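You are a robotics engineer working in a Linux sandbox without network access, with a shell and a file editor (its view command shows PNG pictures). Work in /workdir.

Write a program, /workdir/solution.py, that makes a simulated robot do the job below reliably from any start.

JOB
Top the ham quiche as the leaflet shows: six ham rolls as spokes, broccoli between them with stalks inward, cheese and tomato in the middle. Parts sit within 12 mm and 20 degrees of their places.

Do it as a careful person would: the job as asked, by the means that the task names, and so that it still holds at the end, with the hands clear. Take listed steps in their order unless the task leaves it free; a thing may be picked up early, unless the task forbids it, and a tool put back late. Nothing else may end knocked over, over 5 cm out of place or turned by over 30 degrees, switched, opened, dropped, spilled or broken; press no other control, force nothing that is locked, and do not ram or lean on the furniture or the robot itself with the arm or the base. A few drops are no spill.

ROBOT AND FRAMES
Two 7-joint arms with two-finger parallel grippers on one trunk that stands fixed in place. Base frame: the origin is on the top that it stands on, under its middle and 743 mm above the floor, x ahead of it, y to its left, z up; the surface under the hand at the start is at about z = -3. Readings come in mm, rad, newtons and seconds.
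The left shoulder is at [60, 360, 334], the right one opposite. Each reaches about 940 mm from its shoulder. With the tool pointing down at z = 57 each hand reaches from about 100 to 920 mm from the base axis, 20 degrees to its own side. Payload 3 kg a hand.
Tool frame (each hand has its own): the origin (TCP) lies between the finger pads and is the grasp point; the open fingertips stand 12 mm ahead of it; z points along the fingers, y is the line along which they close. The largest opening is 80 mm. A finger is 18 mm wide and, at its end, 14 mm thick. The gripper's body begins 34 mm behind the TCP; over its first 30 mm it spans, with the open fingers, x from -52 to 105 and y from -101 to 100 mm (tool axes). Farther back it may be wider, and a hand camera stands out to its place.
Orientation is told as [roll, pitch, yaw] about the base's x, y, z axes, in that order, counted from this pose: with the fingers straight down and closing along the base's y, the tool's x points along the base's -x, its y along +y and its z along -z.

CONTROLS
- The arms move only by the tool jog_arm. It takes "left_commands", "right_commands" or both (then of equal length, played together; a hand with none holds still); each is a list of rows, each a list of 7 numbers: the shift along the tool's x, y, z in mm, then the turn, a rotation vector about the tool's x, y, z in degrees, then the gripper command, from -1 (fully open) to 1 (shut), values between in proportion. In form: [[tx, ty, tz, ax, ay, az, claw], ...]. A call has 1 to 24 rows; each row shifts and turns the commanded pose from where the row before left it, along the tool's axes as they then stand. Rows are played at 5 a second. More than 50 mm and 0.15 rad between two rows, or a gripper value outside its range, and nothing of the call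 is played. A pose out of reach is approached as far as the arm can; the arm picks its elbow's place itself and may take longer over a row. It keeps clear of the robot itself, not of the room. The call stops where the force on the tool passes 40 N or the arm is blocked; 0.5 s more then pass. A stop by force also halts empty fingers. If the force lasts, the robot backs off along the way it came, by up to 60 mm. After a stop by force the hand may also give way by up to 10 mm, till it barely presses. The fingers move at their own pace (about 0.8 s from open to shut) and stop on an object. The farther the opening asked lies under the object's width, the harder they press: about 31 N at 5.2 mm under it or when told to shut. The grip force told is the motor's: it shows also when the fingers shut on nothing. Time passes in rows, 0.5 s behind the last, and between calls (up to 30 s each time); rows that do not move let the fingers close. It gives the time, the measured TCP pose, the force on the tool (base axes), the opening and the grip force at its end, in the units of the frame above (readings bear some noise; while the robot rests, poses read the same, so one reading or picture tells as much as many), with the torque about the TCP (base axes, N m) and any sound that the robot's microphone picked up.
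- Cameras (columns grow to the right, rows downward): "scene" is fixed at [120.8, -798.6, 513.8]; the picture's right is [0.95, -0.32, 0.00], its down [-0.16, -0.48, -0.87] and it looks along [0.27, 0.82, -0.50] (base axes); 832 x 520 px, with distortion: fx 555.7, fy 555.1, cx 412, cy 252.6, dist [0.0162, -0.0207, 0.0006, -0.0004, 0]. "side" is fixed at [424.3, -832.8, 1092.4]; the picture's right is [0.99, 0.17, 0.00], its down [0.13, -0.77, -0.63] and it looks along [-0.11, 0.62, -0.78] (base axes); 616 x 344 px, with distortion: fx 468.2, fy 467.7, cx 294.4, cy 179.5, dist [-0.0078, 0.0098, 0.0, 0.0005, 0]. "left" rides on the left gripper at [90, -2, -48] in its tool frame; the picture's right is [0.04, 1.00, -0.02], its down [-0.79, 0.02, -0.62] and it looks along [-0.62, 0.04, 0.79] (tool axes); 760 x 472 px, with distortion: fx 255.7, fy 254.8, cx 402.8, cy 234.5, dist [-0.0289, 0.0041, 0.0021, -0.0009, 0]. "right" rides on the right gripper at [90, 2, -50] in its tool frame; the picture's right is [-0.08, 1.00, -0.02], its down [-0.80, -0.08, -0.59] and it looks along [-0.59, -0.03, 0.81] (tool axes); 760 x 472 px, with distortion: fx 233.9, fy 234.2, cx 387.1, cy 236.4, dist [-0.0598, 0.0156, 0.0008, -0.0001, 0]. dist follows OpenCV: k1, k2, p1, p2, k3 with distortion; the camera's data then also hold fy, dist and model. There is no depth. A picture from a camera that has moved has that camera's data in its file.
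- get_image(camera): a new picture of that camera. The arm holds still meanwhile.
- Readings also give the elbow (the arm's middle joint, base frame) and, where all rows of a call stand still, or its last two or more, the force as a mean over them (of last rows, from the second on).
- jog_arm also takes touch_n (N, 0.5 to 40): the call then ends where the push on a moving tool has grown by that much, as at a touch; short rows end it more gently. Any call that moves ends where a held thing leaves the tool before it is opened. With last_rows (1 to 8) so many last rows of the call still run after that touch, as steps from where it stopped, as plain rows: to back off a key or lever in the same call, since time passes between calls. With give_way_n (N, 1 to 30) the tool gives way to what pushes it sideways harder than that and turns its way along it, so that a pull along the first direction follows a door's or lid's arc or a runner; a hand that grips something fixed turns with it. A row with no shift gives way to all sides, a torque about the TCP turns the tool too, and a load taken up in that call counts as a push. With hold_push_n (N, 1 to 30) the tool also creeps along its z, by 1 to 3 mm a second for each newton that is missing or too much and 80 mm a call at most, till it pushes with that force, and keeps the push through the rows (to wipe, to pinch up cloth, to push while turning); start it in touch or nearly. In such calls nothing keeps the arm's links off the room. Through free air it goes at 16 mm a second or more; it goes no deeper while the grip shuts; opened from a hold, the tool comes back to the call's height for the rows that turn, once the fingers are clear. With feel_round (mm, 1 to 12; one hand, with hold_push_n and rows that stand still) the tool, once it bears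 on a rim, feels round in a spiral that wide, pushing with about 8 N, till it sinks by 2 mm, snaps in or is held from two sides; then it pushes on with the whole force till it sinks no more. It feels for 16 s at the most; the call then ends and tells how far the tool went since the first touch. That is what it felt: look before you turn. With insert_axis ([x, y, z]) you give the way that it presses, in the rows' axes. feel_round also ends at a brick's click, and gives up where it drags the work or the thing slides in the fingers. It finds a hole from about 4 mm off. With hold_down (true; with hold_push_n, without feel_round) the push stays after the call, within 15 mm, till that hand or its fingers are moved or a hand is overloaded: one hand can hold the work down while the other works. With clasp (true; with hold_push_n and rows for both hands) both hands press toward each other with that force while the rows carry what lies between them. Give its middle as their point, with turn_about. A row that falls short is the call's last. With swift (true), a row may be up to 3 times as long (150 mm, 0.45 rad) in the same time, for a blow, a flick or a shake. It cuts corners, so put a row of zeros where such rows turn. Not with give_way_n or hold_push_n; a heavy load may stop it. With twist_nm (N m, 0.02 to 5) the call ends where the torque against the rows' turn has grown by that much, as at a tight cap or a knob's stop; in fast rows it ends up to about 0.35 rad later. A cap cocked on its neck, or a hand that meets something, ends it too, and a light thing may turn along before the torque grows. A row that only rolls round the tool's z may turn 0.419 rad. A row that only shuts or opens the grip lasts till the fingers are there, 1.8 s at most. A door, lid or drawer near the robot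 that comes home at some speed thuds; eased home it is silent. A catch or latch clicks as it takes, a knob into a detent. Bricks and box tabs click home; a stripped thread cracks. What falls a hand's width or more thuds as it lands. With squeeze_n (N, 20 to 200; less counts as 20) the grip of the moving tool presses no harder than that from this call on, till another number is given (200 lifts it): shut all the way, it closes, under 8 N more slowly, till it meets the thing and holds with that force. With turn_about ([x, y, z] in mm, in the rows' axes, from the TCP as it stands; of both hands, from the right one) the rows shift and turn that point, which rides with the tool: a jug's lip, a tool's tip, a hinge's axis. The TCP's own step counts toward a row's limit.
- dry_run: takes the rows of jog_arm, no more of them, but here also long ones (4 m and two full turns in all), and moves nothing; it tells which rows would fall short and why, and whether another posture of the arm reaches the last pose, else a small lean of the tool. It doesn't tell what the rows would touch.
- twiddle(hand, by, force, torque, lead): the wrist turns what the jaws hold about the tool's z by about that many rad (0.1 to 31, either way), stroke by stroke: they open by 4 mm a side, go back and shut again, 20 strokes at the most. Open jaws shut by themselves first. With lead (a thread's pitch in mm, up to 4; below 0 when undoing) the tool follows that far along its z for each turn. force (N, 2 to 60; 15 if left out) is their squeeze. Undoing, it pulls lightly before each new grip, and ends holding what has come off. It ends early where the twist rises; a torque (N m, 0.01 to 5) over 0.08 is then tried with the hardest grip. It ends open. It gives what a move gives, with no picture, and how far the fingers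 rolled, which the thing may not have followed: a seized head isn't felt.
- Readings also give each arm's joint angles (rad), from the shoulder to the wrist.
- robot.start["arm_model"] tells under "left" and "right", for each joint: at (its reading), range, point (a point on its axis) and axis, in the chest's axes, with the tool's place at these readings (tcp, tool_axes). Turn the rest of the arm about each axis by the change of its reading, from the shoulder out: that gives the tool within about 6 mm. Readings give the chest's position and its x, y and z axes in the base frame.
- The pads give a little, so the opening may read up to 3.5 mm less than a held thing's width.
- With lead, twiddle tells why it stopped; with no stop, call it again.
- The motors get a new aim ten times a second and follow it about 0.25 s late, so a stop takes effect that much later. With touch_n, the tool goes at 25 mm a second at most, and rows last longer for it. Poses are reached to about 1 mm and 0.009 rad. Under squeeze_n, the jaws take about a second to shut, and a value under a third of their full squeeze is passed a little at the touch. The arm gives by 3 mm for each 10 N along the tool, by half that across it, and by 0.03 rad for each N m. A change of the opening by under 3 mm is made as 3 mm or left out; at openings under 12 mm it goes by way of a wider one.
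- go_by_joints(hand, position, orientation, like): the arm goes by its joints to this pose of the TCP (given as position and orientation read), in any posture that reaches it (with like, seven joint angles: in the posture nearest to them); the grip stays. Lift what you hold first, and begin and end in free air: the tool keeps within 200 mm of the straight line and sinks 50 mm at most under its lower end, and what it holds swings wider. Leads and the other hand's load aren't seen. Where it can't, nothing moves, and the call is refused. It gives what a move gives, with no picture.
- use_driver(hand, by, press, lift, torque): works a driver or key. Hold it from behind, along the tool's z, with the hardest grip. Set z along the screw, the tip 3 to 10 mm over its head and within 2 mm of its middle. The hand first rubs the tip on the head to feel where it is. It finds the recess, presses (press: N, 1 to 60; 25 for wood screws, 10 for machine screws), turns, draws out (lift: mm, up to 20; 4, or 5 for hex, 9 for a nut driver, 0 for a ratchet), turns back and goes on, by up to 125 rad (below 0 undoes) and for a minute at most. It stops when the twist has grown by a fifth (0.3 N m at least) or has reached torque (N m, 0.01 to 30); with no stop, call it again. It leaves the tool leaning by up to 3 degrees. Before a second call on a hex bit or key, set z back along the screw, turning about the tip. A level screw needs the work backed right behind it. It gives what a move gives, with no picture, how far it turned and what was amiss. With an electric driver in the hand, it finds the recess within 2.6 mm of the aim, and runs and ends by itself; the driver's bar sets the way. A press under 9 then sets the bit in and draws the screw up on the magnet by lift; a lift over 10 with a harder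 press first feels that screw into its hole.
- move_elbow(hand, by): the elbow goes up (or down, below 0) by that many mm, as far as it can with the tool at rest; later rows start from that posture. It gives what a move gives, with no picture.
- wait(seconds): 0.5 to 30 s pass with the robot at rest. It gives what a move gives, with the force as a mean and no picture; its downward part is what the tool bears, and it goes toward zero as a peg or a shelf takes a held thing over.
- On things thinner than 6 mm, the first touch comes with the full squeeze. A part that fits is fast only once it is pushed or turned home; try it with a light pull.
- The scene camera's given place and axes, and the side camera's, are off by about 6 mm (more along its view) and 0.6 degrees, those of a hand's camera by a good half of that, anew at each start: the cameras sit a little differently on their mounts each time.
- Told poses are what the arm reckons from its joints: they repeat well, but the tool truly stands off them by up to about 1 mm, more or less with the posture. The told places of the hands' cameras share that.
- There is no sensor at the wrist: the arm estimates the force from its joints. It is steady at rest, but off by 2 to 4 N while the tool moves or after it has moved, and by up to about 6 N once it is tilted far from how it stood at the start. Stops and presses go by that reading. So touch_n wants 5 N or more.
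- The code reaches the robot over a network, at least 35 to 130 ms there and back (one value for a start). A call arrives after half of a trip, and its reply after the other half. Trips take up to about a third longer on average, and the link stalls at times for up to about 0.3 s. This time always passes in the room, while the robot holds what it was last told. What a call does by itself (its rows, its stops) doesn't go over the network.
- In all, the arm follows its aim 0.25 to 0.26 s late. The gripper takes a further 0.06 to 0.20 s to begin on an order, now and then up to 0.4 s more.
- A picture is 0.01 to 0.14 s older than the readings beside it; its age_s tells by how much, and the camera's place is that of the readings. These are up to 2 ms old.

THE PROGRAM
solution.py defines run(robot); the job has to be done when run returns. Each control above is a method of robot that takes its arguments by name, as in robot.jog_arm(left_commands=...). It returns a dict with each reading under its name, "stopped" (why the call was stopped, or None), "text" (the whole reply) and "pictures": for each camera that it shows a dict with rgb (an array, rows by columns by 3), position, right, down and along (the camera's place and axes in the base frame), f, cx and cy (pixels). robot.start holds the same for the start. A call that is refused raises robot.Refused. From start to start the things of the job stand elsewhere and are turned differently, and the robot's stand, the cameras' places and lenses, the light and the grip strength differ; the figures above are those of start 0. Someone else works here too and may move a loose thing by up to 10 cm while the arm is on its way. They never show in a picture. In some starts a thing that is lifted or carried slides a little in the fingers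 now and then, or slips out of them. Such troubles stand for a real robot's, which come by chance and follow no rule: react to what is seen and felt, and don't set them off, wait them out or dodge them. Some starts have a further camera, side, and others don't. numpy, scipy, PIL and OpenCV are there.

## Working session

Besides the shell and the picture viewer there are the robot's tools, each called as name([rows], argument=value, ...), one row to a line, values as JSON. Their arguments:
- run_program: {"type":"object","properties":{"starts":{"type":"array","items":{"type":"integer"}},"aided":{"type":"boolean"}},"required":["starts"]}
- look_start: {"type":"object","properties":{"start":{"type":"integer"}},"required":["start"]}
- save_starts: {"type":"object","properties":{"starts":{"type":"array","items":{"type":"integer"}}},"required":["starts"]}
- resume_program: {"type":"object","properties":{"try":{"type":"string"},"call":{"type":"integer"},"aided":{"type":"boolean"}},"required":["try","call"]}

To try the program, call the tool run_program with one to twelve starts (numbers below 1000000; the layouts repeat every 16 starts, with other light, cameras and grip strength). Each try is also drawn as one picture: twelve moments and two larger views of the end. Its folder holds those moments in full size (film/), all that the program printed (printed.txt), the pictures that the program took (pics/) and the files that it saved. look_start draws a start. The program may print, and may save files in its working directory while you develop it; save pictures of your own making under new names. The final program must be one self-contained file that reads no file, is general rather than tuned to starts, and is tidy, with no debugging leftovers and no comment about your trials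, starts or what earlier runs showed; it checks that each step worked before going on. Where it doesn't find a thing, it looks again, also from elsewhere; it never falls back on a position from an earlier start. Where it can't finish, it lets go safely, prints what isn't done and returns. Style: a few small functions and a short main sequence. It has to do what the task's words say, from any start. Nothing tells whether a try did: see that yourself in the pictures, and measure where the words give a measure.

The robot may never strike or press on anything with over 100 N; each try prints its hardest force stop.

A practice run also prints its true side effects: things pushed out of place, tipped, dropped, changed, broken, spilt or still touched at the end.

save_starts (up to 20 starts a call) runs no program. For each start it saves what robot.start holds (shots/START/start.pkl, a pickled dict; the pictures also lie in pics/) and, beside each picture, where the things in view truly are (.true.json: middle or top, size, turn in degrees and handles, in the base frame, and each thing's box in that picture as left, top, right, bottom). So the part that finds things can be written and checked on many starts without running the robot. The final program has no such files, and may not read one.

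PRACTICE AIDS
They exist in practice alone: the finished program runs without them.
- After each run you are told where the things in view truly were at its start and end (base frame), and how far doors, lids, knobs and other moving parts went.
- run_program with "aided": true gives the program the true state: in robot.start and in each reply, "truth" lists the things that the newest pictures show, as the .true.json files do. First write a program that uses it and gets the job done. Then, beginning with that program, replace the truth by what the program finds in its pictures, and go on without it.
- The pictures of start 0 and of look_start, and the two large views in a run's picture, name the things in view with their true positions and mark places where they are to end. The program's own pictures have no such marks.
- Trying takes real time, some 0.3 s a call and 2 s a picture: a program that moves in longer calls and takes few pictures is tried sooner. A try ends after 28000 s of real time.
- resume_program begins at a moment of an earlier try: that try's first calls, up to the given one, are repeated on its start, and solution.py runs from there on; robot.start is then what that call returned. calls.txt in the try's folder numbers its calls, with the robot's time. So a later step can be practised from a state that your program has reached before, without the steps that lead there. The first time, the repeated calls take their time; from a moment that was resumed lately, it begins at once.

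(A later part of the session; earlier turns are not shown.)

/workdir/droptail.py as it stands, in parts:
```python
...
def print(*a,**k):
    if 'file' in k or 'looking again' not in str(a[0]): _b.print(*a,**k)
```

run_program(starts=[353,354,355,356,357,358,359,360,361,362,363,364])

```text
start 353: the program ran to its end; ended at 909 s after 575 calls; force stops 0; side effects: none; picture: runs/082_start353/film.png
truly, at the start (base frame, mm): ham quiche middle [367.0, 87.0, 16.0], turned -104.0 degrees; broccoli floret middle [408.0, 410.0, 5.0], turned 77.0 degrees; broccoli floret middle [342.0, 389.0, 5.0], turned -164.0 degrees; broccoli floret middle [358.0, 323.0, 5.0], turned -69.0 degrees; broccoli floret middle [464.0, 377.0, 5.0], turned 136.0 degrees; broccoli floret middle [423.0, 344.0, 5.0], turned -89.0 degrees; broccoli floret middle [432.0, 278.0, 5.0], turned 46.0 degrees; ham roll middle [218.0, -95.0, 10.0], turned 103.0 degrees; ham roll middle [210.0, -156.0, 10.0], turned -3.0 degrees; ham roll middle [203.0, -224.0, 10.0], turned 121.0 degrees; ham roll middle [320.0, -131.0, 10.0], turned -63.0 degrees; ham roll middle [290.0, -165.0, 10.0], turned 121.0 degrees; ham roll middle [274.0, -245.0, 10.0], turned -133.0 degrees; goat cheese round middle [248.0, -302.0, 9.0], turned 82.0 degrees; cherry tomato half middle [166.0, -210.0, 11.0], turned 115.0 degrees; floret plate middle [410.0, 354.0, 5.0], turned -104.0 degrees
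truly, at the end (base frame, mm): ham quiche middle [367.0, 87.0, 16.0], turned -104.0 degrees; broccoli floret middle [350.0, 146.0, 27.0], turned 106.0 degrees; broccoli floret middle [307.0, 103.0, 27.0], turned 166.0 degrees; broccoli floret middle [325.0, 43.0, 27.0], turned -136.0 degrees; broccoli floret middle [410.0, 132.0, 27.0], turned 46.0 degrees; broccoli floret middle [428.0, 73.0, 27.0], turned -14.0 degrees; broccoli floret middle [383.0, 27.0, 27.0], turned -73.0 degrees; ham roll middle [327.0, 125.0, 26.0], turned 136.0 degrees; ham roll middle [381.0, 144.0, 26.0], turned 76.0 degrees; ham roll middle [313.0, 72.0, 26.0], turned 16.0 degrees; ham roll middle [421.0, 103.0, 26.0], turned -164.0 degrees; ham roll middle [354.0, 33.0, 26.0], turned 76.0 degrees; ham roll middle [408.0, 49.0, 26.0], turned -44.0 degrees; goat cheese round middle [369.0, 88.0, 25.0], turned 98.0 degrees; cherry tomato half middle [369.0, 88.0, 40.0], turned 160.0 degrees; small salt pot middle [397.0, 782.0, 19.0], turned 77.0 degrees
The quiche is topped.

start 354: the program ran to its end; ended at 888 s after 530 calls; force stops 0; side effects: none; picture: runs/082_start354/film.png
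truly, at the start (base frame, mm): ham quiche middle [342.0, -118.0, 22.0], turned -76.0 degrees; broccoli floret middle [279.0, 236.0, 11.0], turned 85.0 degrees; broccoli floret middle [222.0, 211.0, 11.0], turned -103.0 degrees; broccoli floret middle [272.0, 134.0, 11.0], turned -121.0 degrees; broccoli floret middle [329.0, 257.0, 11.0], turned -149.0 degrees; broccoli floret middle [341.0, 192.0, 11.0], turned 16.0 degrees; broccoli floret middle [316.0, 132.0, 11.0], turned 17.0 degrees; ham roll middle [307.0, -287.0, 17.0], turned -177.0 degrees; ham roll middle [282.0, -353.0, 17.0], turned -165.0 degrees; ham roll middle [309.0, -398.0, 17.0], turned 177.0 degrees; ham roll middle [391.0, -296.0, 17.0], turned 175.0 degrees; ham roll middle [375.0, -346.0, 17.0], turned -94.0 degrees; ham roll middle [376.0, -396.0, 17.0], turned -169.0 degrees; goat cheese round middle [274.0, -488.0, 15.0], turned 160.0 degrees; cherry tomato half middle [210.0, -316.0, 7.0], turned -105.0 degrees; quiche leaflet middle [607.0, -89.0, 131.0], turned -90.0 degrees
truly, at the end (base frame, mm): ham quiche middle [342.0, -118.0, 22.0], turned -76.0 degrees; broccoli floret middle [402.0, -102.0, 33.0], turned 14.0 degrees; broccoli floret middle [385.0, -164.0, 33.0], turned -46.0 degrees; broccoli floret middle [324.0, -181.0, 33.0], turned -105.0 degrees; broccoli floret middle [285.0, -134.0, 33.0], turned -165.0 degrees; broccoli floret middle [361.0, -58.0, 33.0], turned 74.0 degrees; broccoli floret middle [299.0, -75.0, 33.0], turned 134.0 degrees; ham roll middle [398.0, -134.0, 33.0], turned -15.0 degrees; ham roll middle [329.0, -65.0, 33.0], turned -76.0 degrees; ham roll middle [354.0, -172.0, 33.0], turned -76.0 degrees; ham roll middle [302.0, -158.0, 33.0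], turned -136.0 degrees; ham roll middle [382.0, -79.0, 33.0], turned -135.0 degrees; ham roll middle [290.0, -103.0, 33.0], turned -16.0 degrees; goat cheese round middle [342.0, -121.0, 31.0], turned 114.0 degrees; cherry tomato half middle [342.0, -117.0, 46.0], turned -32.0 degrees
The quiche is topped.

start 355: the program ran to its end; ended at 793 s after 481 calls; force stops 0; side effects: none; picture: runs/082_start355/film.png
truly, at the start (base frame, mm): ham quiche middle [361.0, -116.0, 14.0], turned -79.0 degrees; broccoli floret middle [190.0, 167.0, 3.0], turned -73.0 degrees; broccoli floret middle [233.0, 123.0, 3.0], turned 95.0 degrees; broccoli floret middle [247.0, 73.0, 3.0], turned 3.0 degrees; broccoli floret middle [249.0, 195.0, 3.0], turned -176.0 degrees; broccoli floret middle [278.0, 159.0, 3.0], turned -42.0 degrees; broccoli floret middle [329.0, 114.0, 3.0], turned -15.0 degrees; ham roll middle [319.0, -362.0, 8.0], turned -159.0 degrees; ham roll middle [343.0, -398.0, 8.0], turned 34.0 degrees; ham roll middle [341.0, -454.0, 8.0], turned 24.0 degrees; ham roll middle [429.0, -308.0, 8.0], turned -13.0 degrees; ham roll middle [438.0, -367.0, 8.0], turned 21.0 degrees; ham roll middle [451.0, -427.0, 8.0], turned -71.0 degrees; goat cheese round middle [498.0, -428.0, 7.0], turned -56.0 degrees; cherry tomato half middle [232.0, -375.0, -2.0], turned -164.0 degrees; quiche leaflet middle [604.0, -74.0, 123.0], turned -76.0 degrees
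truly, at the end (base frame, mm): ham quiche middle [361.0, -116.0, 14.0], turned -79.0 degrees; broccoli floret middle [423.0, -102.0, 25.0], turned 9.0 degrees; broccoli floret middle [319.0, -69.0, 25.0], turned 131.0 degrees; broccoli floret middle [301.0, -126.0, 25.0], turned -162.0 degrees; broccoli floret middle [381.0, -55.0, 25.0], turned 72.0 degrees; broccoli floret middle [343.0, -175.0, 25.0], turned -108.0 degrees; broccoli floret middle [405.0, -162.0, 25.0], turned -47.0 degrees; ham roll middle [321.0, -154.0, 24.0], turned -138.0 degrees; ham roll middle [351.0, -60.0, 24.0], turned 102.0 degrees; ham roll middle [402.0, -78.0, 24.0], turned 42.0 degrees; ham roll middle [373.0, -170.0, 24.0], turned 102.0 degrees; ham roll middle [414.0, -134.0, 24.0], turned 162.0 degrees; ham roll middle [308.0, -99.0, 24.0], turned -18.0 degrees; goat cheese round middle [362.0, -116.0, 23.0], turned 16.0 degrees; cherry tomato half middle [360.0, -115.0, 37.0], turned -33.0 degrees; small juice bottle middle [244.0, 547.0, 42.0], turned 104.0 degrees
The quiche is topped.

start 356: the program ran to its end; ended at 1226 s after 740 calls; force stops 0; side effects: none; picture: runs/082_start356/film.png
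truly, at the start (base frame, mm): ham quiche middle [321.0, -20.0, 18.0], turned -103.0 degrees; broccoli floret middle [287.0, 344.0, 7.0], turned 105.0 degrees; broccoli floret middle [190.0, 360.0, 3.0], turned -58.0 degrees; broccoli floret middle [277.0, 240.0, 7.0], turned 138.0 degrees; broccoli floret middle [381.0, 483.0, 3.0], turned -64.0 degrees; broccoli floret middle [352.0, 305.0, 7.0], turned -28.0 degrees; broccoli floret middle [330.0, 246.0, 7.0], turned 135.0 degrees; ham roll middle [291.0, -187.0, 13.0], turned 157.0 degrees; ham roll middle [298.0, -242.0, 13.0], turned 3.0 degrees; ham roll middle [284.0, -297.0, 13.0], turned -162.0 degrees; ham roll middle [369.0, -183.0, 13.0], turned -53.0 degrees; ham roll middle [388.0, -231.0, 13.0], turned 16.0 degrees; ham roll middle [380.0, -298.0, 13.0], turned -123.0 degrees; goat cheese round middle [311.0, -432.0, 6.0], turned -46.0 degrees; cherry tomato half middle [230.0, -306.0, 8.0], turned 146.0 degrees; quiche leaflet middle [599.0, 87.0, 127.0], turned -87.0 degrees
truly, at the end (base frame, mm): ham quiche middle [321.0, -19.0, 18.0], turned -103.0 degrees; broccoli floret middle [299.0, 40.0, 29.0], turned 108.0 degrees; broccoli floret middle [378.0, -32.0, 29.0], turned -12.0 degrees; broccoli floret middle [364.0, 28.0, 29.0], turned 49.0 degrees; broccoli floret middle [279.0, -66.0, 29.0], turned -132.0 degrees; broccoli floret middle [339.0, -78.0, 29.0], turned -71.0 degrees; broccoli floret middle [258.0, -7.0, 29.0], turned 167.0 degrees; ham roll middle [270.0, -36.0, 29.0], turned 18.0 degrees; ham roll middle [334.0, 36.0, 29.0], turned 78.0 degrees; ham roll middle [309.0, -75.0, 29.0], turned -102.0 degrees; ham roll middle [282.0, 16.0, 29.0], turned -42.0 degrees;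 ham roll middle [374.0, -2.0, 29.0], turned 18.0 degrees; ham roll middle [362.0, -57.0, 29.0], turned -42.0 degrees; goat cheese round middle [321.0, -22.0, 27.0], turned 122.0 degrees; cherry tomato half middle [322.0, -22.0, 42.0], turned 161.0 degrees; small juice bottle middle [333.0, 690.0, 46.0], turned 96.0 degrees
truly, parts that move: window handle turns from 0 (shut) to 90 (open) degrees: 0 at the start, 0 to 0 on the way, 0 at the end
broccoli floret: stopped in row 24 (left hand): the held thing left the tool; looking again
The quiche is topped.

start 357: the program ran to its end; ended at 1414 s after 1050 calls; force stops 0; side effects: none; picture: runs/082_start357/film.png
truly, at the start (base frame, mm): ham quiche middle [272.0, 147.0, 19.0], turned -123.0 degrees; broccoli floret middle [313.0, 499.0, 8.0], turned -68.0 degrees; broccoli floret middle [265.0, 434.0, 8.0], turned 45.0 degrees; broccoli floret middle [270.0, 385.0, 8.0], turned 16.0 degrees; broccoli floret middle [388.0, 480.0, 8.0], turned 106.0 degrees; broccoli floret middle [376.0, 400.0, 8.0], turned 88.0 degrees; broccoli floret middle [336.0, 363.0, 8.0], turned -172.0 degrees; ham roll middle [127.0, -57.0, 13.0], turned -25.0 degrees; ham roll middle [120.0, -104.0, 13.0], turned -15.0 degrees; ham roll middle [90.0, -153.0, 13.0], turned -10.0 degrees; ham roll middle [211.0, -51.0, 13.0], turned 157.0 degrees; ham roll middle [209.0, -106.0, 13.0], turned 10.0 degrees; ham roll middle [184.0, -168.0, 13.0], turned 50.0 degrees; goat cheese round middle [10.0, -243.0, 8.0], turned -159.0 degrees; cherry tomato half middle [58.0, -72.0, 10.0], turned -63.0 degrees; quiche leaflet middle [498.0, 68.0, 128.0], turned -104.0 degrees
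truly, at the end (base frame, mm): ham quiche middle [272.0, 147.0, 19.0], turned -123.0 degrees; broccoli floret middle [272.0, 86.0, 30.0], turned -91.0 degrees; broccoli floret middle [324.0, 114.0, 30.0], turned -32.0 degrees; broccoli floret middle [218.0, 117.0, 30.0], turned -150.0 degrees; broccoli floret middle [275.0, 211.0, 30.0], turned 88.0 degrees; broccoli floret middle [327.0, 176.0, 30.0], turned 29.0 degrees; broccoli floret middle [219.0, 182.0, 30.0], turned 147.0 degrees; ham roll middle [303.0, 195.0, 29.0], turned -122.0 degrees; ham roll middle [330.0, 145.0, 29.0], turned 178.0 degrees; ham roll middle [244.0, 101.0, 29.0], turned 58.0 degrees; ham roll middle [300.0, 98.0, 29.0], turned 118.0 degrees; ham roll middle [219.0, 151.0, 29.0], turned 177.0 degrees; ham roll middle [246.0, 197.0, 29.0], turned 118.0 degrees; goat cheese round middle [272.0, 147.0, 28.0], turned -164.0 degrees; cherry tomato half middle [274.0, 148.0, 43.0], turned 61.0 degrees; window handle middle [565.0, -439.0, 482.0], turned to 0.0 degrees (shut 0.0, open 90.0)
truly, parts that move: window handle turns from 0 (shut) to 90 (open) degrees: 0 at the start, 0 to 0 on the way, 0 at the end
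The quiche is topped.

start 358: the program ran to its end; ended at 893 s after 518 calls; force stops 0; side effects: none; picture: runs/082_start358/film.png
truly, at the start (base frame, mm): ham quiche middle [335.0, 27.0, 16.0], turned -102.0 degrees; broccoli floret middle [202.0, 446.0, 1.0], turned 123.0 degrees; broccoli floret middle [314.0, 353.0, 5.0], turned -79.0 degrees; broccoli floret middle [313.0, 258.0, 5.0], turned 178.0 degrees; broccoli floret middle [393.0, 339.0, 5.0], turned 86.0 degrees; broccoli floret middle [393.0, 289.0, 5.0], turned 49.0 degrees; broccoli floret middle [367.0, 246.0, 5.0], turned -80.0 degrees; ham roll middle [213.0, -170.0, 10.0], turned -142.0 degrees; ham roll middle [210.0, -222.0, 10.0], turned 168.0 degrees; ham roll middle [196.0, -260.0, 10.0], turned -2.0 degrees; ham roll middle [299.0, -174.0, 10.0], turned -68.0 degrees; ham roll middle [296.0, -226.0, 10.0], turned -178.0 degrees; ham roll middle [294.0, -287.0, 10.0], turned 67.0 degrees; goat cheese round middle [321.0, -332.0, 9.0], turned -66.0 degrees; cherry tomato half middle [205.0, -358.0, 10.0], turned 158.0 degrees; quiche leaflet middle [565.0, 10.0, 125.0], turned -94.0 degrees
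truly, at the end (base frame, mm): ham quiche middle [335.0, 27.0, 16.0], turned -102.0 degrees; broccoli floret middle [398.0, 15.0, 27.0], turned -13.0 degrees; broccoli floret middle [354.0, -32.0, 27.0], turned -72.0 degrees; broccoli floret middle [274.0, 41.0, 27.0], turned 168.0 degrees; broccoli floret middle [314.0, 86.0, 27.0], turned 109.0 degrees; broccoli floret middle [376.0, 74.0, 27.0], turned 48.0 degrees; broccoli floret middle [292.0, -19.0, 27.0], turned -133.0 degrees; ham roll middle [324.0, -26.0, 26.0], turned -102.0 degrees; ham roll middle [377.0, -9.0, 26.0], turned -42.0 degrees; ham roll middle [347.0, 84.0, 26.0], turned 78.0 degrees; ham roll middle [387.0, 46.0, 26.0], turned -162.0 degrees; ham roll middle [294.0, 65.0, 26.0], turned -42.0 degrees; ham roll middle [283.0, 11.0, 26.0], turned 18.0 degrees; goat cheese round middle [335.0, 27.0, 25.0], turned -108.0 degrees; cherry tomato half middle [334.0, 26.0, 39.0], turned -154.0 degrees; small juice bottle middle [414.0, 707.0, 44.0], turned 86.0 degrees
truly, parts that move: window handle turns from 0 (shut) to 90 (open) degrees: 0 at the start, 0 to 0 on the way, 0 at the end
The quiche is topped.

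start 359: the program ran to its end; ended at 1135 s after 713 calls; force stops 0; side effects: none; picture: runs/082_start359/film.png
truly, at the start (base frame, mm): ham quiche middle [247.0, -143.0, 18.0], turned -67.0 degrees; broccoli floret middle [187.0, 85.0, 7.0], turned 83.0 degrees; broccoli floret middle [223.0, 206.0, 7.0], turned 159.0 degrees; broccoli floret middle [207.0, 171.0, 7.0], turned -176.0 degrees; broccoli floret middle [242.0, 126.0, 7.0], turned -64.0 degrees; ham roll middle [261.0, -323.0, 12.0], turned -128.0 degrees; ham roll middle [284.0, -373.0, 12.0], turned -116.0 degrees; ham roll middle [284.0, -437.0, 12.0], turned -171.0 degrees; ham roll middle [356.0, -309.0, 12.0], turned -1.0 degrees; ham roll middle [340.0, -360.0, 12.0], turned 123.0 degrees; ham roll middle [353.0, -418.0, 12.0], turned 179.0 degrees; goat cheese round middle [263.0, -537.0, 11.0], turned 137.0 degrees; cherry tomato half middle [210.0, -456.0, 2.0], turned 116.0 degrees; quiche leaflet middle [529.0, -161.0, 127.0], turned -86.0 degrees; ham board middle [318.0, -411.0, -1.0], turned -81.0 degrees
truly, at the end (base frame, mm): ham quiche middle [247.0, -143.0, 18.0], turned -67.0 degrees; broccoli floret middle [239.0, -206.0, 29.0], turned -95.0 degrees; broccoli floret middle [253.0, -80.0, 29.0], turned 84.0 degrees; broccoli floret middle [304.0, -118.0, 29.0], turned 23.0 degrees; broccoli floret middle [197.0, -108.0, 29.0], turned 147.0 degrees; broccoli floret middle [294.0, -178.0, 29.0], turned -37.0 degrees; broccoli floret middle [188.0, -168.0, 29.0], turned -156.0 degrees; ham roll middle [189.0, -137.0, 28.0], turned -6.0 degrees; ham roll middle [269.0, -193.0, 28.0], turned -66.0 degrees; ham roll middle [301.0, -148.0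, 28.0], turned 174.0 degrees; ham roll middle [279.0, -100.0, 28.0], turned 54.0 degrees; ham roll middle [214.0, -186.0, 28.0], turned -126.0 degrees; ham roll middle [225.0, -91.0, 28.0], turned -66.0 degrees; goat cheese round middle [246.0, -143.0, 27.0], turned -79.0 degrees; cherry tomato half middle [246.0, -143.0, 41.0], turned 171.0 degrees; brunch leaflet middle [318.0, 757.0, 127.0], turned -76.0 degrees
truly, parts that move: window handle turns from 0 (shut) to 90 (open) degrees: 0 at the start, 0 to 0 on the way, 0 at the end
ham roll: the ham roll is not where it was; looking again
The quiche is topped.

start 360: the program ran to its end; ended at 1240 s after 769 calls; force stops 0; side effects: none; picture: runs/082_start360/film.png
truly, at the start (base frame, mm): ham quiche middle [339.0, -103.0, 22.0], turned -82.0 degrees; broccoli floret middle [280.0, 240.0, 11.0], turned -65.0 degrees; broccoli floret middle [164.0, 246.0, 7.0], turned 66.0 degrees; broccoli floret middle [313.0, 62.0, 7.0], turned 135.0 degrees; broccoli floret middle [320.0, 270.0, 11.0], turned -44.0 degrees; broccoli floret middle [273.0, 195.0, 11.0], turned -153.0 degrees; broccoli floret middle [336.0, 125.0, 11.0], turned -100.0 degrees; ham roll middle [315.0, -306.0, 17.0], turned -145.0 degrees; ham roll middle [321.0, -388.0, 17.0], turned 90.0 degrees; ham roll middle [371.0, -415.0, 17.0], turned -153.0 degrees; ham roll middle [394.0, -275.0, 17.0], turned -105.0 degrees; ham roll middle [422.0, -334.0, 17.0], turned 11.0 degrees; ham roll middle [446.0, -388.0, 17.0], turned -31.0 degrees; goat cheese round middle [338.0, -515.0, 12.0], turned -57.0 degrees; cherry tomato half middle [240.0, -369.0, 7.0], turned -59.0 degrees; quiche leaflet middle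 [607.0, -67.0, 131.0], turned -80.0 degrees
truly, at the end (base frame, mm): ham quiche middle [341.0, -105.0, 22.0], turned -82.0 degrees; broccoli floret middle [319.0, -165.0, 33.0], turned -118.0 degrees; broccoli floret middle [364.0, -46.0, 33.0], turned 70.0 degrees; broccoli floret middle [402.0, -97.0, 33.0], turned 10.0 degrees; broccoli floret middle [380.0, -156.0, 33.0], turned -42.0 degrees; broccoli floret middle [302.0, -54.0, 33.0], turned 128.0 degrees; broccoli floret middle [277.0, -115.0, 33.0], turned -172.0 degrees; ham roll middle [297.0, -140.0, 33.0], turned -142.0 degrees; ham roll middle [386.0, -70.0, 33.0], turned 38.0 degrees; ham roll middle [332.0, -49.0, 33.0], turned -82.0 degrees; ham roll middle [348.0, -160.0, 33.0], turned -82.0 degrees; ham roll middle [393.0, -126.0, 33.0], turned 158.0 degrees; ham roll middle [290.0, -84.0, 33.0], turned 158.0 degrees; goat cheese round middle [341.0, -103.0, 31.0], turned 13.0 degrees; cherry tomato half middle [341.0, -107.0, 46.0], turned 8.0 degrees; small juice bottle middle [301.0, 596.0, 50.0], turned 99.0 degrees
The quiche is topped.

start 361: the program ran to its end; ended at 933 s after 562 calls; force stops 0; side effects: none; picture: runs/082_start361/film.png
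truly, at the start (base frame, mm): ham quiche middle [362.0, 74.0, 23.0], turned -89.0 degrees; broccoli floret middle [404.0, 526.0, 8.0], turned -177.0 degrees; broccoli floret middle [329.0, 388.0, 12.0], turned 20.0 degrees; broccoli floret middle [349.0, 345.0, 12.0], turned 163.0 degrees; broccoli floret middle [391.0, 443.0, 12.0], turned 56.0 degrees; broccoli floret middle [432.0, 387.0, 12.0], turned 94.0 degrees; broccoli floret middle [414.0, 324.0, 12.0], turned -107.0 degrees; ham roll middle [222.0, -105.0, 17.0], turned -14.0 degrees; ham roll middle [224.0, -156.0, 17.0], turned -26.0 degrees; ham roll middle [180.0, -195.0, 17.0], turned 157.0 degrees; ham roll middle [317.0, -121.0, 17.0], turned -18.0 degrees; ham roll middle [304.0, -176.0, 17.0], turned 24.0 degrees; ham roll middle [299.0, -222.0, 17.0], turned 161.0 degrees; goat cheese round middle [286.0, -310.0, 16.0], turned 42.0 degrees; cherry tomato half middle [237.0, -241.0, 17.0], turned -174.0 degrees; quiche leaflet middle [586.0, -1.0, 132.0], turned -105.0 degrees
truly, at the end (base frame, mm): ham quiche middle [362.0, 74.0, 23.0], turned -89.0 degrees; broccoli floret middle [425.0, 78.0, 34.0], turned 2.0 degrees; broccoli floret middle [334.0, 21.0, 34.0], turned -112.0 degrees; broccoli floret middle [330.0, 127.0, 34.0], turned 123.0 degrees; broccoli floret middle [394.0, 22.0, 34.0], turned -61.0 degrees; broccoli floret middle [392.0, 130.0, 34.0], turned 61.0 degrees; broccoli floret middle [300.0, 72.0, 34.0], turned -176.0 degrees; ham roll middle [408.0, 105.0, 33.0], turned -148.0 degrees; ham roll middle [411.0, 48.0, 33.0], turned 152.0 degrees; ham roll middle [315.0, 44.0, 33.0], turned -148.0 degrees; ham roll middle [360.0, 130.0, 33.0], turned -89.0 degrees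; ham roll middle [365.0, 18.0, 33.0], turned 92.0 degrees; ham roll middle [312.0, 101.0, 33.0], turned -28.0 degrees; goat cheese round middle [361.0, 74.0, 32.0], turned 102.0 degrees; cherry tomato half middle [362.0, 72.0, 46.0], turned -143.0 degrees; small salt pot middle [383.0, 775.0, 25.0], turned 78.0 degrees
truly, parts that move: window handle turns from 0 (shut) to 90 (open) degrees: 0 at the start, 0 to 0 on the way, 0 at the end
broccoli floret: stopped in row 6 (left hand): the held thing left the tool; looking again
The quiche is topped.

start 362: the program ran to its end; ended at 1143 s after 707 calls; force stops 0; side effects: none; picture: runs/082_start362/film.png
truly, at the start (base frame, mm): ham quiche middle [320.0, -100.0, 20.0], turned -59.0 degrees; broccoli floret middle [217.0, 241.0, 9.0], turned 71.0 degrees; broccoli floret middle [202.0, 172.0, 9.0], turned -20.0 degrees; broccoli floret middle [218.0, 110.0, 9.0], turned -66.0 degrees; broccoli floret middle [301.0, 246.0, 9.0], turned 111.0 degrees; broccoli floret middle [314.0, 136.0, 9.0], turned 124.0 degrees; ham roll middle [309.0, -292.0, 14.0], turned 168.0 degrees; ham roll middle [321.0, -356.0, 14.0], turned 120.0 degrees; ham roll middle [325.0, -422.0, 14.0], turned 2.0 degrees; ham roll middle [413.0, -317.0, 14.0], turned 0.0 degrees; ham roll middle [408.0, -363.0, 14.0], turned -27.0 degrees; ham roll middle [402.0, -427.0, 14.0], turned 20.0 degrees; goat cheese round middle [407.0, -513.0, 13.0], turned 32.0 degrees; cherry tomato half middle [210.0, -394.0, 5.0], turned -79.0 degrees; quiche leaflet middle [577.0, -85.0, 129.0], turned -77.0 degrees; ham board middle [358.0, -400.0, 2.0], turned -89.0 degrees
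truly, at the end (base frame, mm): ham quiche middle [320.0, -100.0, 20.0], turned -59.0 degrees; broccoli floret middle [267.0, -70.0, 31.0], turned 147.0 degrees; broccoli floret middle [320.0, -163.0, 31.0], turned -90.0 degrees; broccoli floret middle [266.0, -131.0, 31.0], turned -150.0 degrees; broccoli floret middle [375.0, -67.0, 31.0], turned 30.0 degrees; broccoli floret middle [374.0, -129.0, 31.0], turned -30.0 degrees; broccoli floret middle [319.0, -37.0, 31.0], turned 93.0 degrees; ham roll middle [348.0, -51.0, 30.0], turned -121.0 degrees; ham roll middle [349.0, -147.0, 30.0], turned 120.0 degrees; ham roll middle [292.0, -149.0, 30.0], turned 60.0 degrees; ham roll middle [374.0, -98.0, 30.0], turned 0.0 degrees; ham roll middle [294.0, -51.0, 30.0], turned 120.0 degrees; ham roll middle [265.0, -98.0, 30.0], turned -180.0 degrees; goat cheese round middle [321.0, -100.0, 29.0], turned 62.0 degrees; cherry tomato half middle [320.0, -98.0, 44.0], turned 41.0 degrees; small juice bottle middle [241.0, 579.0, 48.0], turned 101.0 degrees
truly, parts that move: window handle turns from 0 (shut) to 90 (open) degrees: 0 at the start, 0 to 0 on the way, 0 at the end
broccoli floret: a floret seemed to stand on its crown; looking again
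The quiche is topped.

start 363: the program ran to its end; ended at 1169 s after 680 calls; force stops 0; side effects: none; picture: runs/082_start363/film.png
truly, at the start (base frame, mm): ham quiche middle [331.0, 143.0, 21.0], turned 175.0 degrees; broccoli floret middle [281.0, 516.0, 10.0], turned -146.0 degrees; broccoli floret middle [298.0, 458.0, 10.0], turned -134.0 degrees; broccoli floret middle [303.0, 379.0, 10.0], turned -72.0 degrees; broccoli floret middle [379.0, 499.0, 10.0], turned 135.0 degrees; broccoli floret middle [341.0, 457.0, 10.0], turned -131.0 degrees; broccoli floret middle [377.0, 384.0, 10.0], turned 57.0 degrees; ham roll middle [305.0, -29.0, 15.0], turned -135.0 degrees; ham roll middle [276.0, -93.0, 15.0], turned -176.0 degrees; ham roll middle [275.0, -168.0, 15.0], turned 45.0 degrees; ham roll middle [368.0, -46.0, 15.0], turned -63.0 degrees; ham roll middle [347.0, -97.0, 15.0], turned 163.0 degrees; ham roll middle [375.0, -138.0, 15.0], turned 22.0 degrees; goat cheese round middle [373.0, -206.0, 14.0], turned -113.0 degrees; cherry tomato half middle [286.0, -214.0, 16.0], turned 60.0 degrees; quiche leaflet middle [588.0, 140.0, 130.0], turned -90.0 degrees
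truly, at the end (base frame, mm): ham quiche middle [331.0, 143.0, 21.0], turned 175.0 degrees; broccoli floret middle [383.0, 109.0, 32.0], turned -33.0 degrees; broccoli floret middle [336.0, 206.0, 32.0], turned 85.0 degrees; broccoli floret middle [327.0, 82.0, 32.0], turned -85.0 degrees; broccoli floret middle [274.0, 115.0, 32.0], turned -154.0 degrees; broccoli floret middle [386.0, 170.0, 32.0], turned 26.0 degrees; broccoli floret middle [279.0, 178.0, 32.0], turned 145.0 degrees; ham roll middle [362.0, 187.0, 31.0], turned -124.0 degrees; ham roll middle [307.0, 194.0, 31.0], turned 115.0 degrees; ham roll middle [301.0, 96.0, 31.0], turned 56.0 degrees; ham roll middle [386.0, 139.0, 31.0], turned -4.0 degrees; ham roll middle [276.0, 146.0, 31.0], turned 176.0 degrees; ham roll middle [356.0, 92.0, 31.0], turned 116.0 degrees; goat cheese round middle [331.0, 142.0, 30.0], turned -87.0 degrees; cherry tomato half middle [332.0, 142.0, 45.0], turned 146.0 degrees; small salt pot middle [224.0, 825.0, 23.0], turned 91.0 degrees
The quiche is topped.

start 364: the program ran to its end; ended at 987 s after 573 calls; force stops 0; side effects: none; picture: runs/082_start364/film.png
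truly, at the start (base frame, mm): ham quiche middle [321.0, -125.0, 23.0], turned 7.0 degrees; broccoli floret middle [160.0, 242.0, 8.0], turned 110.0 degrees; broccoli floret middle [286.0, 191.0, 12.0], turned 56.0 degrees; broccoli floret middle [275.0, 117.0, 12.0], turned 59.0 degrees; broccoli floret middle [357.0, 240.0, 12.0], turned -134.0 degrees; broccoli floret middle [352.0, 163.0, 12.0], turned 103.0 degrees; broccoli floret middle [332.0, 118.0, 12.0], turned 178.0 degrees; ham roll middle [291.0, -322.0, 17.0], turned 17.0 degrees; ham roll middle [287.0, -363.0, 17.0], turned 12.0 degrees; ham roll middle [272.0, -414.0, 17.0], turned -17.0 degrees; ham roll middle [361.0, -300.0, 17.0], turned -23.0 degrees; ham roll middle [367.0, -370.0, 17.0], turned 173.0 degrees; ham roll middle [407.0, -406.0, 17.0], turned 12.0 degrees; goat cheese round middle [355.0, -527.0, 16.0], turned 126.0 degrees; cherry tomato half middle [223.0, -420.0, 8.0], turned 51.0 degrees; quiche leaflet middle [571.0, -50.0, 132.0], turned -83.0 degrees
truly, at the end (base frame, mm): ham quiche middle [321.0, -125.0, 23.0], turned 7.0 degrees; broccoli floret middle [275.0, -157.0, 34.0], turned -143.0 degrees; broccoli floret middle [374.0, -90.0, 34.0], turned 34.0 degrees; broccoli floret middle [315.0, -63.0, 34.0], turned 97.0 degrees; broccoli floret middle [328.0, -187.0, 34.0], turned -84.0 degrees; broccoli floret middle [265.0, -100.0, 34.0], turned 159.0 degrees; broccoli floret middle [374.0, -148.0, 34.0], turned -23.0 degrees; ham roll middle [267.0, -131.0, 33.0], turned 6.0 degrees; ham roll middle [344.0, -74.0, 33.0], turned 66.0 degrees; ham roll middle [377.0, -118.0, 33.0], turned -174.0 degrees; ham roll middle [290.0, -81.0, 33.0], turned 126.0 degrees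; ham roll middle [355.0, -172.0, 33.0], turned -53.0 degrees; ham roll middle [298.0, -177.0, 33.0], turned 66.0 degrees; goat cheese round middle [321.0, -127.0, 32.0], turned 132.0 degrees; cherry tomato half middle [321.0, -126.0, 47.0], turned 57.0 degrees; small juice bottle middle [308.0, 581.0, 51.0], turned 96.0 degrees
broccoli floret: the broccoli floret is not where it was; looking again
The quiche is topped.
```

```bash
cd /workdir && ls runs/082_start353; cat > chk082.py <<'EOF'
import numpy as np
D={
353:((367,87,-104),[(350,146,106),(307,103,166),(325,43,-136),(410,132,46),(428,73,-14),(383,27,-73)],[(327,125,136),(381,144,76),(313,72,16),(421,103,-164),(354,33,76),(408,49,-44)],(369,88),(369,88)),
354:((342,-118,-76),[(402,-102,14),(385,-164,-46),(324,-181,-105),(285,-134,-165),(361,-58,74),(299,-75,134)],[(398,-134,-15),(329,-65,-76),(354,-172,-76),(302,-158,-136),(382,-79,-135),(290,-103,-16)],(342,-121),(342,-117)),
355:((361,-116,-79),[(423,-102,9),(319,-69,131),(301,-126,-162),(381,-55,72),(343,-175,-108),(405,-162,-47)],[(321,-154,-138),(351,-60,102),(402,-78,42),(373,-170,102),(414,-134,162),(308,-99,-18)],(362,-116),(360,-115)),
356:((321,-19,-103),[(299,40,108),(378,-32,-12),(364,28,49),(279,-66,-132),(339,-78,-71),(258,-7,167)],[(270,-36,18),(334,36,78),(309,-75,-102),(282,16,-42),(374,-2,18),(362,-57,-42)],(321,-22),(322,-22)),
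357:((272,147,-123),[(272,86,-91),(324,114,-32),(218,117,-150),(275,211,88),(327,176,29),(219,182,147)],[(303,195,-122),(330,145,178),(244,101,58),(300,98,118),(219,151,177),(246,197,118)],(272,147),(274,148)),
358:((335,27,-102),[(398,15,-13),(354,-32,-72),(274,41,168),(314,86,109),(376,74,48),(292,-19,-133)],[(324,-26,-102),(377,-9,-42),(347,84,78),(387,46,-162),(294,65,-42),(283,11,18)],(335,27),(334,26)),
359:((247,-143,-67),[(239,-206,-95),(253,-80,84),(304,-118,23),(197,-108,147),(294,-178,-37),(188,-168,-156)],[(189,-137,-6),(269,-193,-66),(301,-148,174),(279,-100,54),(214,-186,-126),(225,-91,-66)],(246,-143),(246,-143)),
360:((341,-105,-82),[(319,-165,-118),(364,-46,70),(402,-97,10),(380,-156,-42),(302,-54,128),(277,-115,-172)],[(297,-140,-142),(386,-70,38),(332,-49,-82),(348,-160,-82),(393,-126,158),(290,-84,158)],(341,-103),(341,-107)),
361:((362,74,-89),[(425,78,2),(334,21,-112),(330,127,123),(394,22,-61),(392,130,61),(300,72,-176)],[(408,105,-148),(411,48,152),(315,44,-148),(360,130,-89),(365,18,92),(312,101,-28)],(361,74),(362,72)),
362:((320,-100,-59),[(267,-70,147),(320,-163,-90),(266,-131,-150),(375,-67,30),(374,-129,-30),(319,-37,93)],[(348,-51,-121),(349,-147,120),(292,-149,60),(374,-98,0),(294,-51,120),(265,-98,-180)],(321,-100),(320,-98)),
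363:((331,143,175),[(383,109,-33),(336,206,85),(327,82,-85),(274,115,-154),(386,170,26),(279,178,145)],[(362,187,-124),(307,194,115),(301,96,56),(386,139,-4),(276,146,176),(356,92,116)],(331,142),(332,142)),
364:((321,-125,7),[(275,-157,-143),(374,-90,34),(315,-63,97),(328,-187,-84),(265,-100,159),(374,-148,-23)],[(267,-131,6),(344,-74,66),(377,-118,-174),(290,-81,126),(355,-172,-53),(298,-177,66)],(321,-127),(321,-126)),
}
w=lambda a,p:(a+p/2)%p-p/2
for s,(q,fl,hm,c,t) in D.items():
    out=[]
    for parts,r,az,per in((fl,59.5,30,360),(hm,54,0,180)):
        ys=q[2]+az+60*np.arange(6); P=np.c_[q[0]+r*np.cos(np.radians(ys)),q[1]+r*np.sin(np.radians(ys))]
        k=[np.linalg.norm(P-p[:2],axis=1).argmin() for p in parts]
        out.append((len(set(k)),round(max(np.linalg.norm(P[i]-p[:2]) for i,p in zip(k,parts)),1),max(abs(w(p[2]-ys[i],per)) for i,p in zip(k,parts))))
    print(s,"florets %d %.1f mm %d deg | hams %d %.1f mm %d deg"%(*out[0],*out[1]),"| cheese %.1f tomato %.1f"%(np.hypot(c[0]-q[0],c[1]-q[1]),np.hypot(t[0]-q[0],t[1]-q[1])))
EOF
python3 chk082.py; grep -il "thud\|crack" runs/082_*/calls.txt runs/082_*/printed.txt; cmp core.py solution.py && echo same
```

```text
calls.txt
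film
film.png
pics
printed.txt
solution.py
353 florets 6 3.3 mm 2 deg | hams 6 4.7 mm 0 deg | cheese 2.2 tomato 2.2
354 florets 6 6.0 mm 1 deg | hams 6 4.2 mm 1 deg | cheese 3.0 tomato 1.0
355 florets 6 5.1 mm 7 deg | hams 6 3.0 mm 1 deg | cheese 1.0 tomato 1.4
356 florets 6 5.2 mm 2 deg | hams 6 3.4 mm 1 deg | cheese 3.0 tomato 3.2
357 florets 6 4.6 mm 3 deg | hams 6 4.2 mm 1 deg | cheese 0.0 tomato 2.2
358 florets 6 4.8 mm 1 deg | hams 6 4.3 mm 0 deg | cheese 0.0 tomato 1.4
359 florets 6 4.6 mm 4 deg | hams 6 4.4 mm 1 deg | cheese 1.0 tomato 1.0
360 florets 6 5.4 mm 10 deg | hams 6 3.0 mm 0 deg | cheese 2.0 tomato 2.0
361 florets 6 4.6 mm 7 deg | hams 6 3.2 mm 1 deg | cheese 1.0 tomato 2.0
362 florets 6 4.6 mm 4 deg | hams 6 3.3 mm 2 deg | cheese 1.0 tomato 2.0
363 florets 6 4.2 mm 10 deg | hams 6 3.0 mm 1 deg | cheese 1.0 tomato 1.4
364 florets 6 5.5 mm 3 deg | hams 6 4.2 mm 1 deg | cheese 2.0 tomato 1.0
same
```

View /workdir/runs/082_start362/film.png

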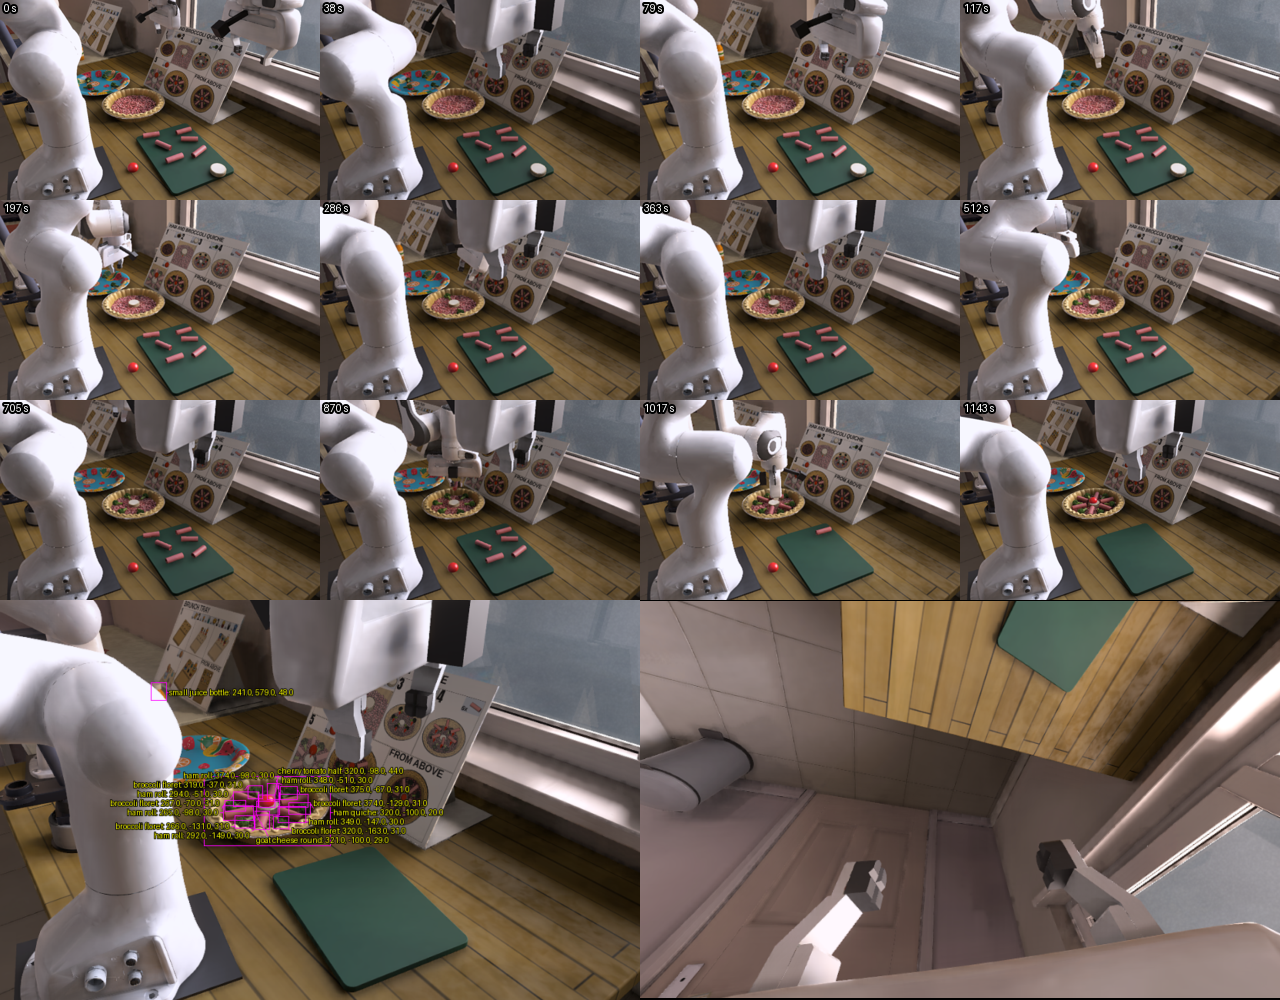

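run_program(starts=[365,366,367,368])

```text
start 365: the program ran to its end; ended at 885 s after 564 calls; force stops 0; side effects: none; picture: runs/083_start365/film.png
truly, at the start (base frame, mm): ham quiche middle [304.0, 5.0, 23.0], turned -102.0 degrees; broccoli floret middle [175.0, 406.0, 9.0], turned 64.0 degrees; broccoli floret middle [280.0, 334.0, 13.0], turned 133.0 degrees; broccoli floret middle [277.0, 252.0, 13.0], turned -11.0 degrees; broccoli floret middle [367.0, 332.0, 13.0], turned 172.0 degrees; broccoli floret middle [374.0, 275.0, 13.0], turned 37.0 degrees; broccoli floret middle [334.0, 235.0, 13.0], turned 33.0 degrees; ham roll middle [263.0, -174.0, 18.0], turned -164.0 degrees; ham roll middle [260.0, -223.0, 18.0], turned -5.0 degrees; ham roll middle [238.0, -290.0, 18.0], turned -27.0 degrees; ham roll middle [350.0, -175.0, 18.0], turned -168.0 degrees; ham roll middle [348.0, -226.0, 18.0], turned -6.0 degrees; ham roll middle [332.0, -297.0, 18.0], turned -44.0 degrees; goat cheese round middle [359.0, -418.0, 12.0], turned 143.0 degrees; cherry tomato half middle [216.0, -352.0, 18.0], turned -96.0 degrees; quiche leaflet middle [578.0, 7.0, 133.0], turned -89.0 degrees
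truly, at the end (base frame, mm): ham quiche middle [305.0, 5.0, 23.0], turned -102.0 degrees; broccoli floret middle [322.0, -48.0, 35.0], turned -64.0 degrees; broccoli floret middle [346.0, 51.0, 35.0], turned 50.0 degrees; broccoli floret middle [261.0, -42.0, 35.0], turned -123.0 degrees; broccoli floret middle [243.0, 19.0, 35.0], turned 169.0 degrees; broccoli floret middle [366.0, -9.0, 35.0], turned -14.0 degrees; broccoli floret middle [285.0, 64.0, 35.0], turned 106.0 degrees; ham roll middle [251.0, -13.0, 34.0], turned -162.0 degrees; ham roll middle [345.0, -33.0, 34.0], turned 138.0 degrees; ham roll middle [315.0, 58.0, 34.0], turned 78.0 degrees; ham roll middle [292.0, -52.0, 34.0], turned -102.0 degrees; ham roll middle [356.0, 21.0, 34.0], turned 18.0 degrees; ham roll middle [264.0, 41.0, 34.0], turned -42.0 degrees; goat cheese round middle [304.0, 4.0, 32.0], turned 164.0 degrees; cherry tomato half middle [305.0, 4.0, 47.0], turned -36.0 degrees; small juice bottle middle [347.0, 702.0, 51.0], turned 92.0 degrees
tomato half: stopped in row 16 (right hand): the held thing left the tool; looking again
The quiche is topped.

start 366: the program ran to its end; ended at 995 s after 689 calls; force stops 0; side effects: none; picture: runs/083_start366/film.png
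truly, at the start (base frame, mm): ham quiche middle [305.0, 48.0, 14.0], turned -84.0 degrees; broccoli floret middle [268.0, 347.0, 3.0], turned -127.0 degrees; broccoli floret middle [153.0, 504.0, -1.0], turned 47.0 degrees; broccoli floret middle [267.0, 271.0, 3.0], turned 157.0 degrees; broccoli floret middle [341.0, 370.0, 3.0], turned 121.0 degrees; broccoli floret middle [308.0, 303.0, 3.0], turned -71.0 degrees; broccoli floret middle [316.0, 240.0, 3.0], turned 161.0 degrees; ham roll middle [262.0, -127.0, 8.0], turned -180.0 degrees; ham roll middle [245.0, -179.0, 8.0], turned 101.0 degrees; ham roll middle [240.0, -239.0, 8.0], turned -176.0 degrees; ham roll middle [319.0, -103.0, 8.0], turned -33.0 degrees; ham roll middle [304.0, -172.0, 8.0], turned 160.0 degrees; ham roll middle [332.0, -251.0, 8.0], turned 152.0 degrees; goat cheese round middle [365.0, -375.0, -3.0], turned -19.0 degrees; cherry tomato half middle [154.0, -267.0, -1.0], turned -131.0 degrees; quiche leaflet middle [567.0, 6.0, 123.0], turned -88.0 degrees
truly, at the end (base frame, mm): ham quiche middle [305.0, 48.0, 14.0], turned -84.0 degrees; broccoli floret middle [342.0, -2.0, 25.0], turned -59.0 degrees; broccoli floret middle [281.0, -11.0, 25.0], turned -115.0 degrees; broccoli floret middle [267.0, 98.0, 25.0], turned 126.0 degrees; broccoli floret middle [331.0, 104.0, 25.0], turned 66.0 degrees; broccoli floret middle [246.0, 41.0, 25.0], turned -172.0 degrees; broccoli floret middle [368.0, 55.0, 25.0], turned 6.0 degrees; ham roll middle [351.0, 80.0, 24.0], turned 36.0 degrees; ham roll middle [310.0, -5.0, 24.0], turned 96.0 degrees; ham roll middle [299.0, 105.0, 24.0], turned -84.0 degrees; ham roll middle [260.0, 15.0, 24.0], turned 36.0 degrees; ham roll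 middle [255.0, 71.0, 24.0], turned 156.0 degrees; ham roll middle [357.0, 25.0, 24.0], turned 156.0 degrees; goat cheese round middle [305.0, 49.0, 23.0], turned -13.0 degrees; cherry tomato half middle [305.0, 46.0, 38.0], turned -65.0 degrees; small juice bottle middle [336.0, 744.0, 42.0], turned 92.0 degrees
The quiche is topped.

start 367: the program ran to its end; ended at 888 s after 538 calls; force stops 0; side effects: none; picture: runs/083_start367/film.png
truly, at the start (base frame, mm): ham quiche middle [348.0, 104.0, 23.0], turned -70.0 degrees; broccoli floret middle [308.0, 480.0, 12.0], turned -137.0 degrees; broccoli floret middle [209.0, 566.0, 8.0], turned -92.0 degrees; broccoli floret middle [273.0, 403.0, 12.0], turned -63.0 degrees; broccoli floret middle [358.0, 505.0, 12.0], turned 115.0 degrees; broccoli floret middle [347.0, 450.0, 12.0], turned 40.0 degrees; broccoli floret middle [340.0, 378.0, 12.0], turned -122.0 degrees; ham roll middle [282.0, -71.0, 17.0], turned 49.0 degrees; ham roll middle [295.0, -132.0, 17.0], turned 169.0 degrees; ham roll middle [286.0, -187.0, 17.0], turned 107.0 degrees; ham roll middle [371.0, -83.0, 17.0], turned -130.0 degrees; ham roll middle [386.0, -125.0, 17.0], turned -128.0 degrees; ham roll middle [354.0, -183.0, 17.0], turned 169.0 degrees; goat cheese round middle [393.0, -269.0, 16.0], turned 133.0 degrees; cherry tomato half middle [181.0, -93.0, 8.0], turned -57.0 degrees; quiche leaflet middle [586.0, 141.0, 132.0], turned -85.0 degrees
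truly, at the end (base frame, mm): ham quiche middle [348.0, 104.0, 23.0], turned -70.0 degrees; broccoli floret middle [359.0, 167.0, 34.0], turned 80.0 degrees; broccoli floret middle [300.0, 144.0, 34.0], turned 140.0 degrees; broccoli floret middle [408.0, 126.0, 34.0], turned 20.0 degrees; broccoli floret middle [285.0, 84.0, 34.0], turned -150.0 degrees; broccoli floret middle [396.0, 63.0, 34.0], turned -40.0 degrees; broccoli floret middle [337.0, 43.0, 34.0], turned -101.0 degrees; ham roll middle [405.0, 95.0, 33.0], turned 170.0 degrees; ham roll middle [384.0, 147.0, 33.0], turned 50.0 degrees; ham roll middle [329.0, 158.0, 33.0], turned 110.0 degrees; ham roll middle [312.0, 62.0, 33.0], turned -131.0 degrees; ham roll middle [296.0, 114.0, 33.0], turned -10.0 degrees; ham roll middle [368.0, 51.0, 33.0], turned -70.0 degrees; goat cheese round middle [348.0, 103.0, 32.0], turned -177.0 degrees; cherry tomato half middle [349.0, 105.0, 47.0], turned 24.0 degrees; small salt pot middle [209.0, 821.0, 25.0], turned 91.0 degrees
truly, parts that move: window handle turns from 0 (shut) to 90 (open) degrees: 0 at the start, 0 to 0 on the way, 0 at the end
The quiche is topped.

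start 368: the program ran to its end; ended at 1503 s after 997 calls; force stops 0; side effects: none; picture: runs/083_start368/film.png
truly, at the start (base frame, mm): ham quiche middle [319.0, 38.0, 21.0], turned -94.0 degrees; broccoli floret middle [218.0, 446.0, 6.0], turned -37.0 degrees; broccoli floret middle [256.0, 342.0, 10.0], turned 97.0 degrees; broccoli floret middle [291.0, 257.0, 10.0], turned -69.0 degrees; broccoli floret middle [348.0, 337.0, 10.0], turned 173.0 degrees; broccoli floret middle [340.0, 272.0, 10.0], turned 31.0 degrees; ham roll middle [281.0, -192.0, 15.0], turned -155.0 degrees; ham roll middle [286.0, -252.0, 15.0], turned -172.0 degrees; ham roll middle [290.0, -299.0, 15.0], turned 171.0 degrees; ham roll middle [356.0, -150.0, 15.0], turned -159.0 degrees; ham roll middle [367.0, -205.0, 15.0], turned 83.0 degrees; ham roll middle [359.0, -263.0, 15.0], turned 172.0 degrees; goat cheese round middle [371.0, -354.0, 14.0], turned -142.0 degrees; cherry tomato half middle [193.0, -373.0, 6.0], turned -118.0 degrees; quiche leaflet middle [583.0, 21.0, 130.0], turned -88.0 degrees; ham board middle [331.0, -270.0, 2.0], turned -76.0 degrees
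truly, at the end (base frame, mm): ham quiche middle [319.0, 37.0, 21.0], turned -94.0 degrees; broccoli floret middle [256.0, 41.0, 32.0], turned 176.0 degrees; broccoli floret middle [383.0, 33.0, 32.0], turned -6.0 degrees; broccoli floret middle [283.0, -15.0, 32.0], turned -122.0 degrees; broccoli floret middle [346.0, -20.0, 32.0], turned -63.0 degrees; broccoli floret middle [353.0, 88.0, 32.0], turned 56.0 degrees; broccoli floret middle [293.0, 91.0, 32.0], turned 115.0 degrees; ham roll middle [269.0, 13.0, 31.0], turned -154.0 degrees; ham roll middle [363.0, 7.0, 31.0], turned -34.0 degrees; ham roll middle [314.0, -18.0, 31.0], turned -94.0 degrees; ham roll middle [323.0, 93.0, 31.0], turned -94.0 degrees; ham roll middle [274.0, 68.0, 31.0], turned 146.0 degrees; ham roll middle [368.0, 63.0, 31.0], turned -154.0 degrees; goat cheese round middle [319.0, 35.0, 30.0], turned -116.0 degrees; cherry tomato half middle [319.0, 37.0, 45.0], turned 27.0 degrees; small juice bottle middle [349.0, 701.0, 49.0], turned 93.0 degrees
truly, parts that move: window handle turns from 0 (shut) to 90 (open) degrees: 0 at the start, 0 to 0 on the way, 0 at the end
ham roll: stopped in row 3 (right hand): the held thing left the tool; looking again
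The quiche is topped.
```

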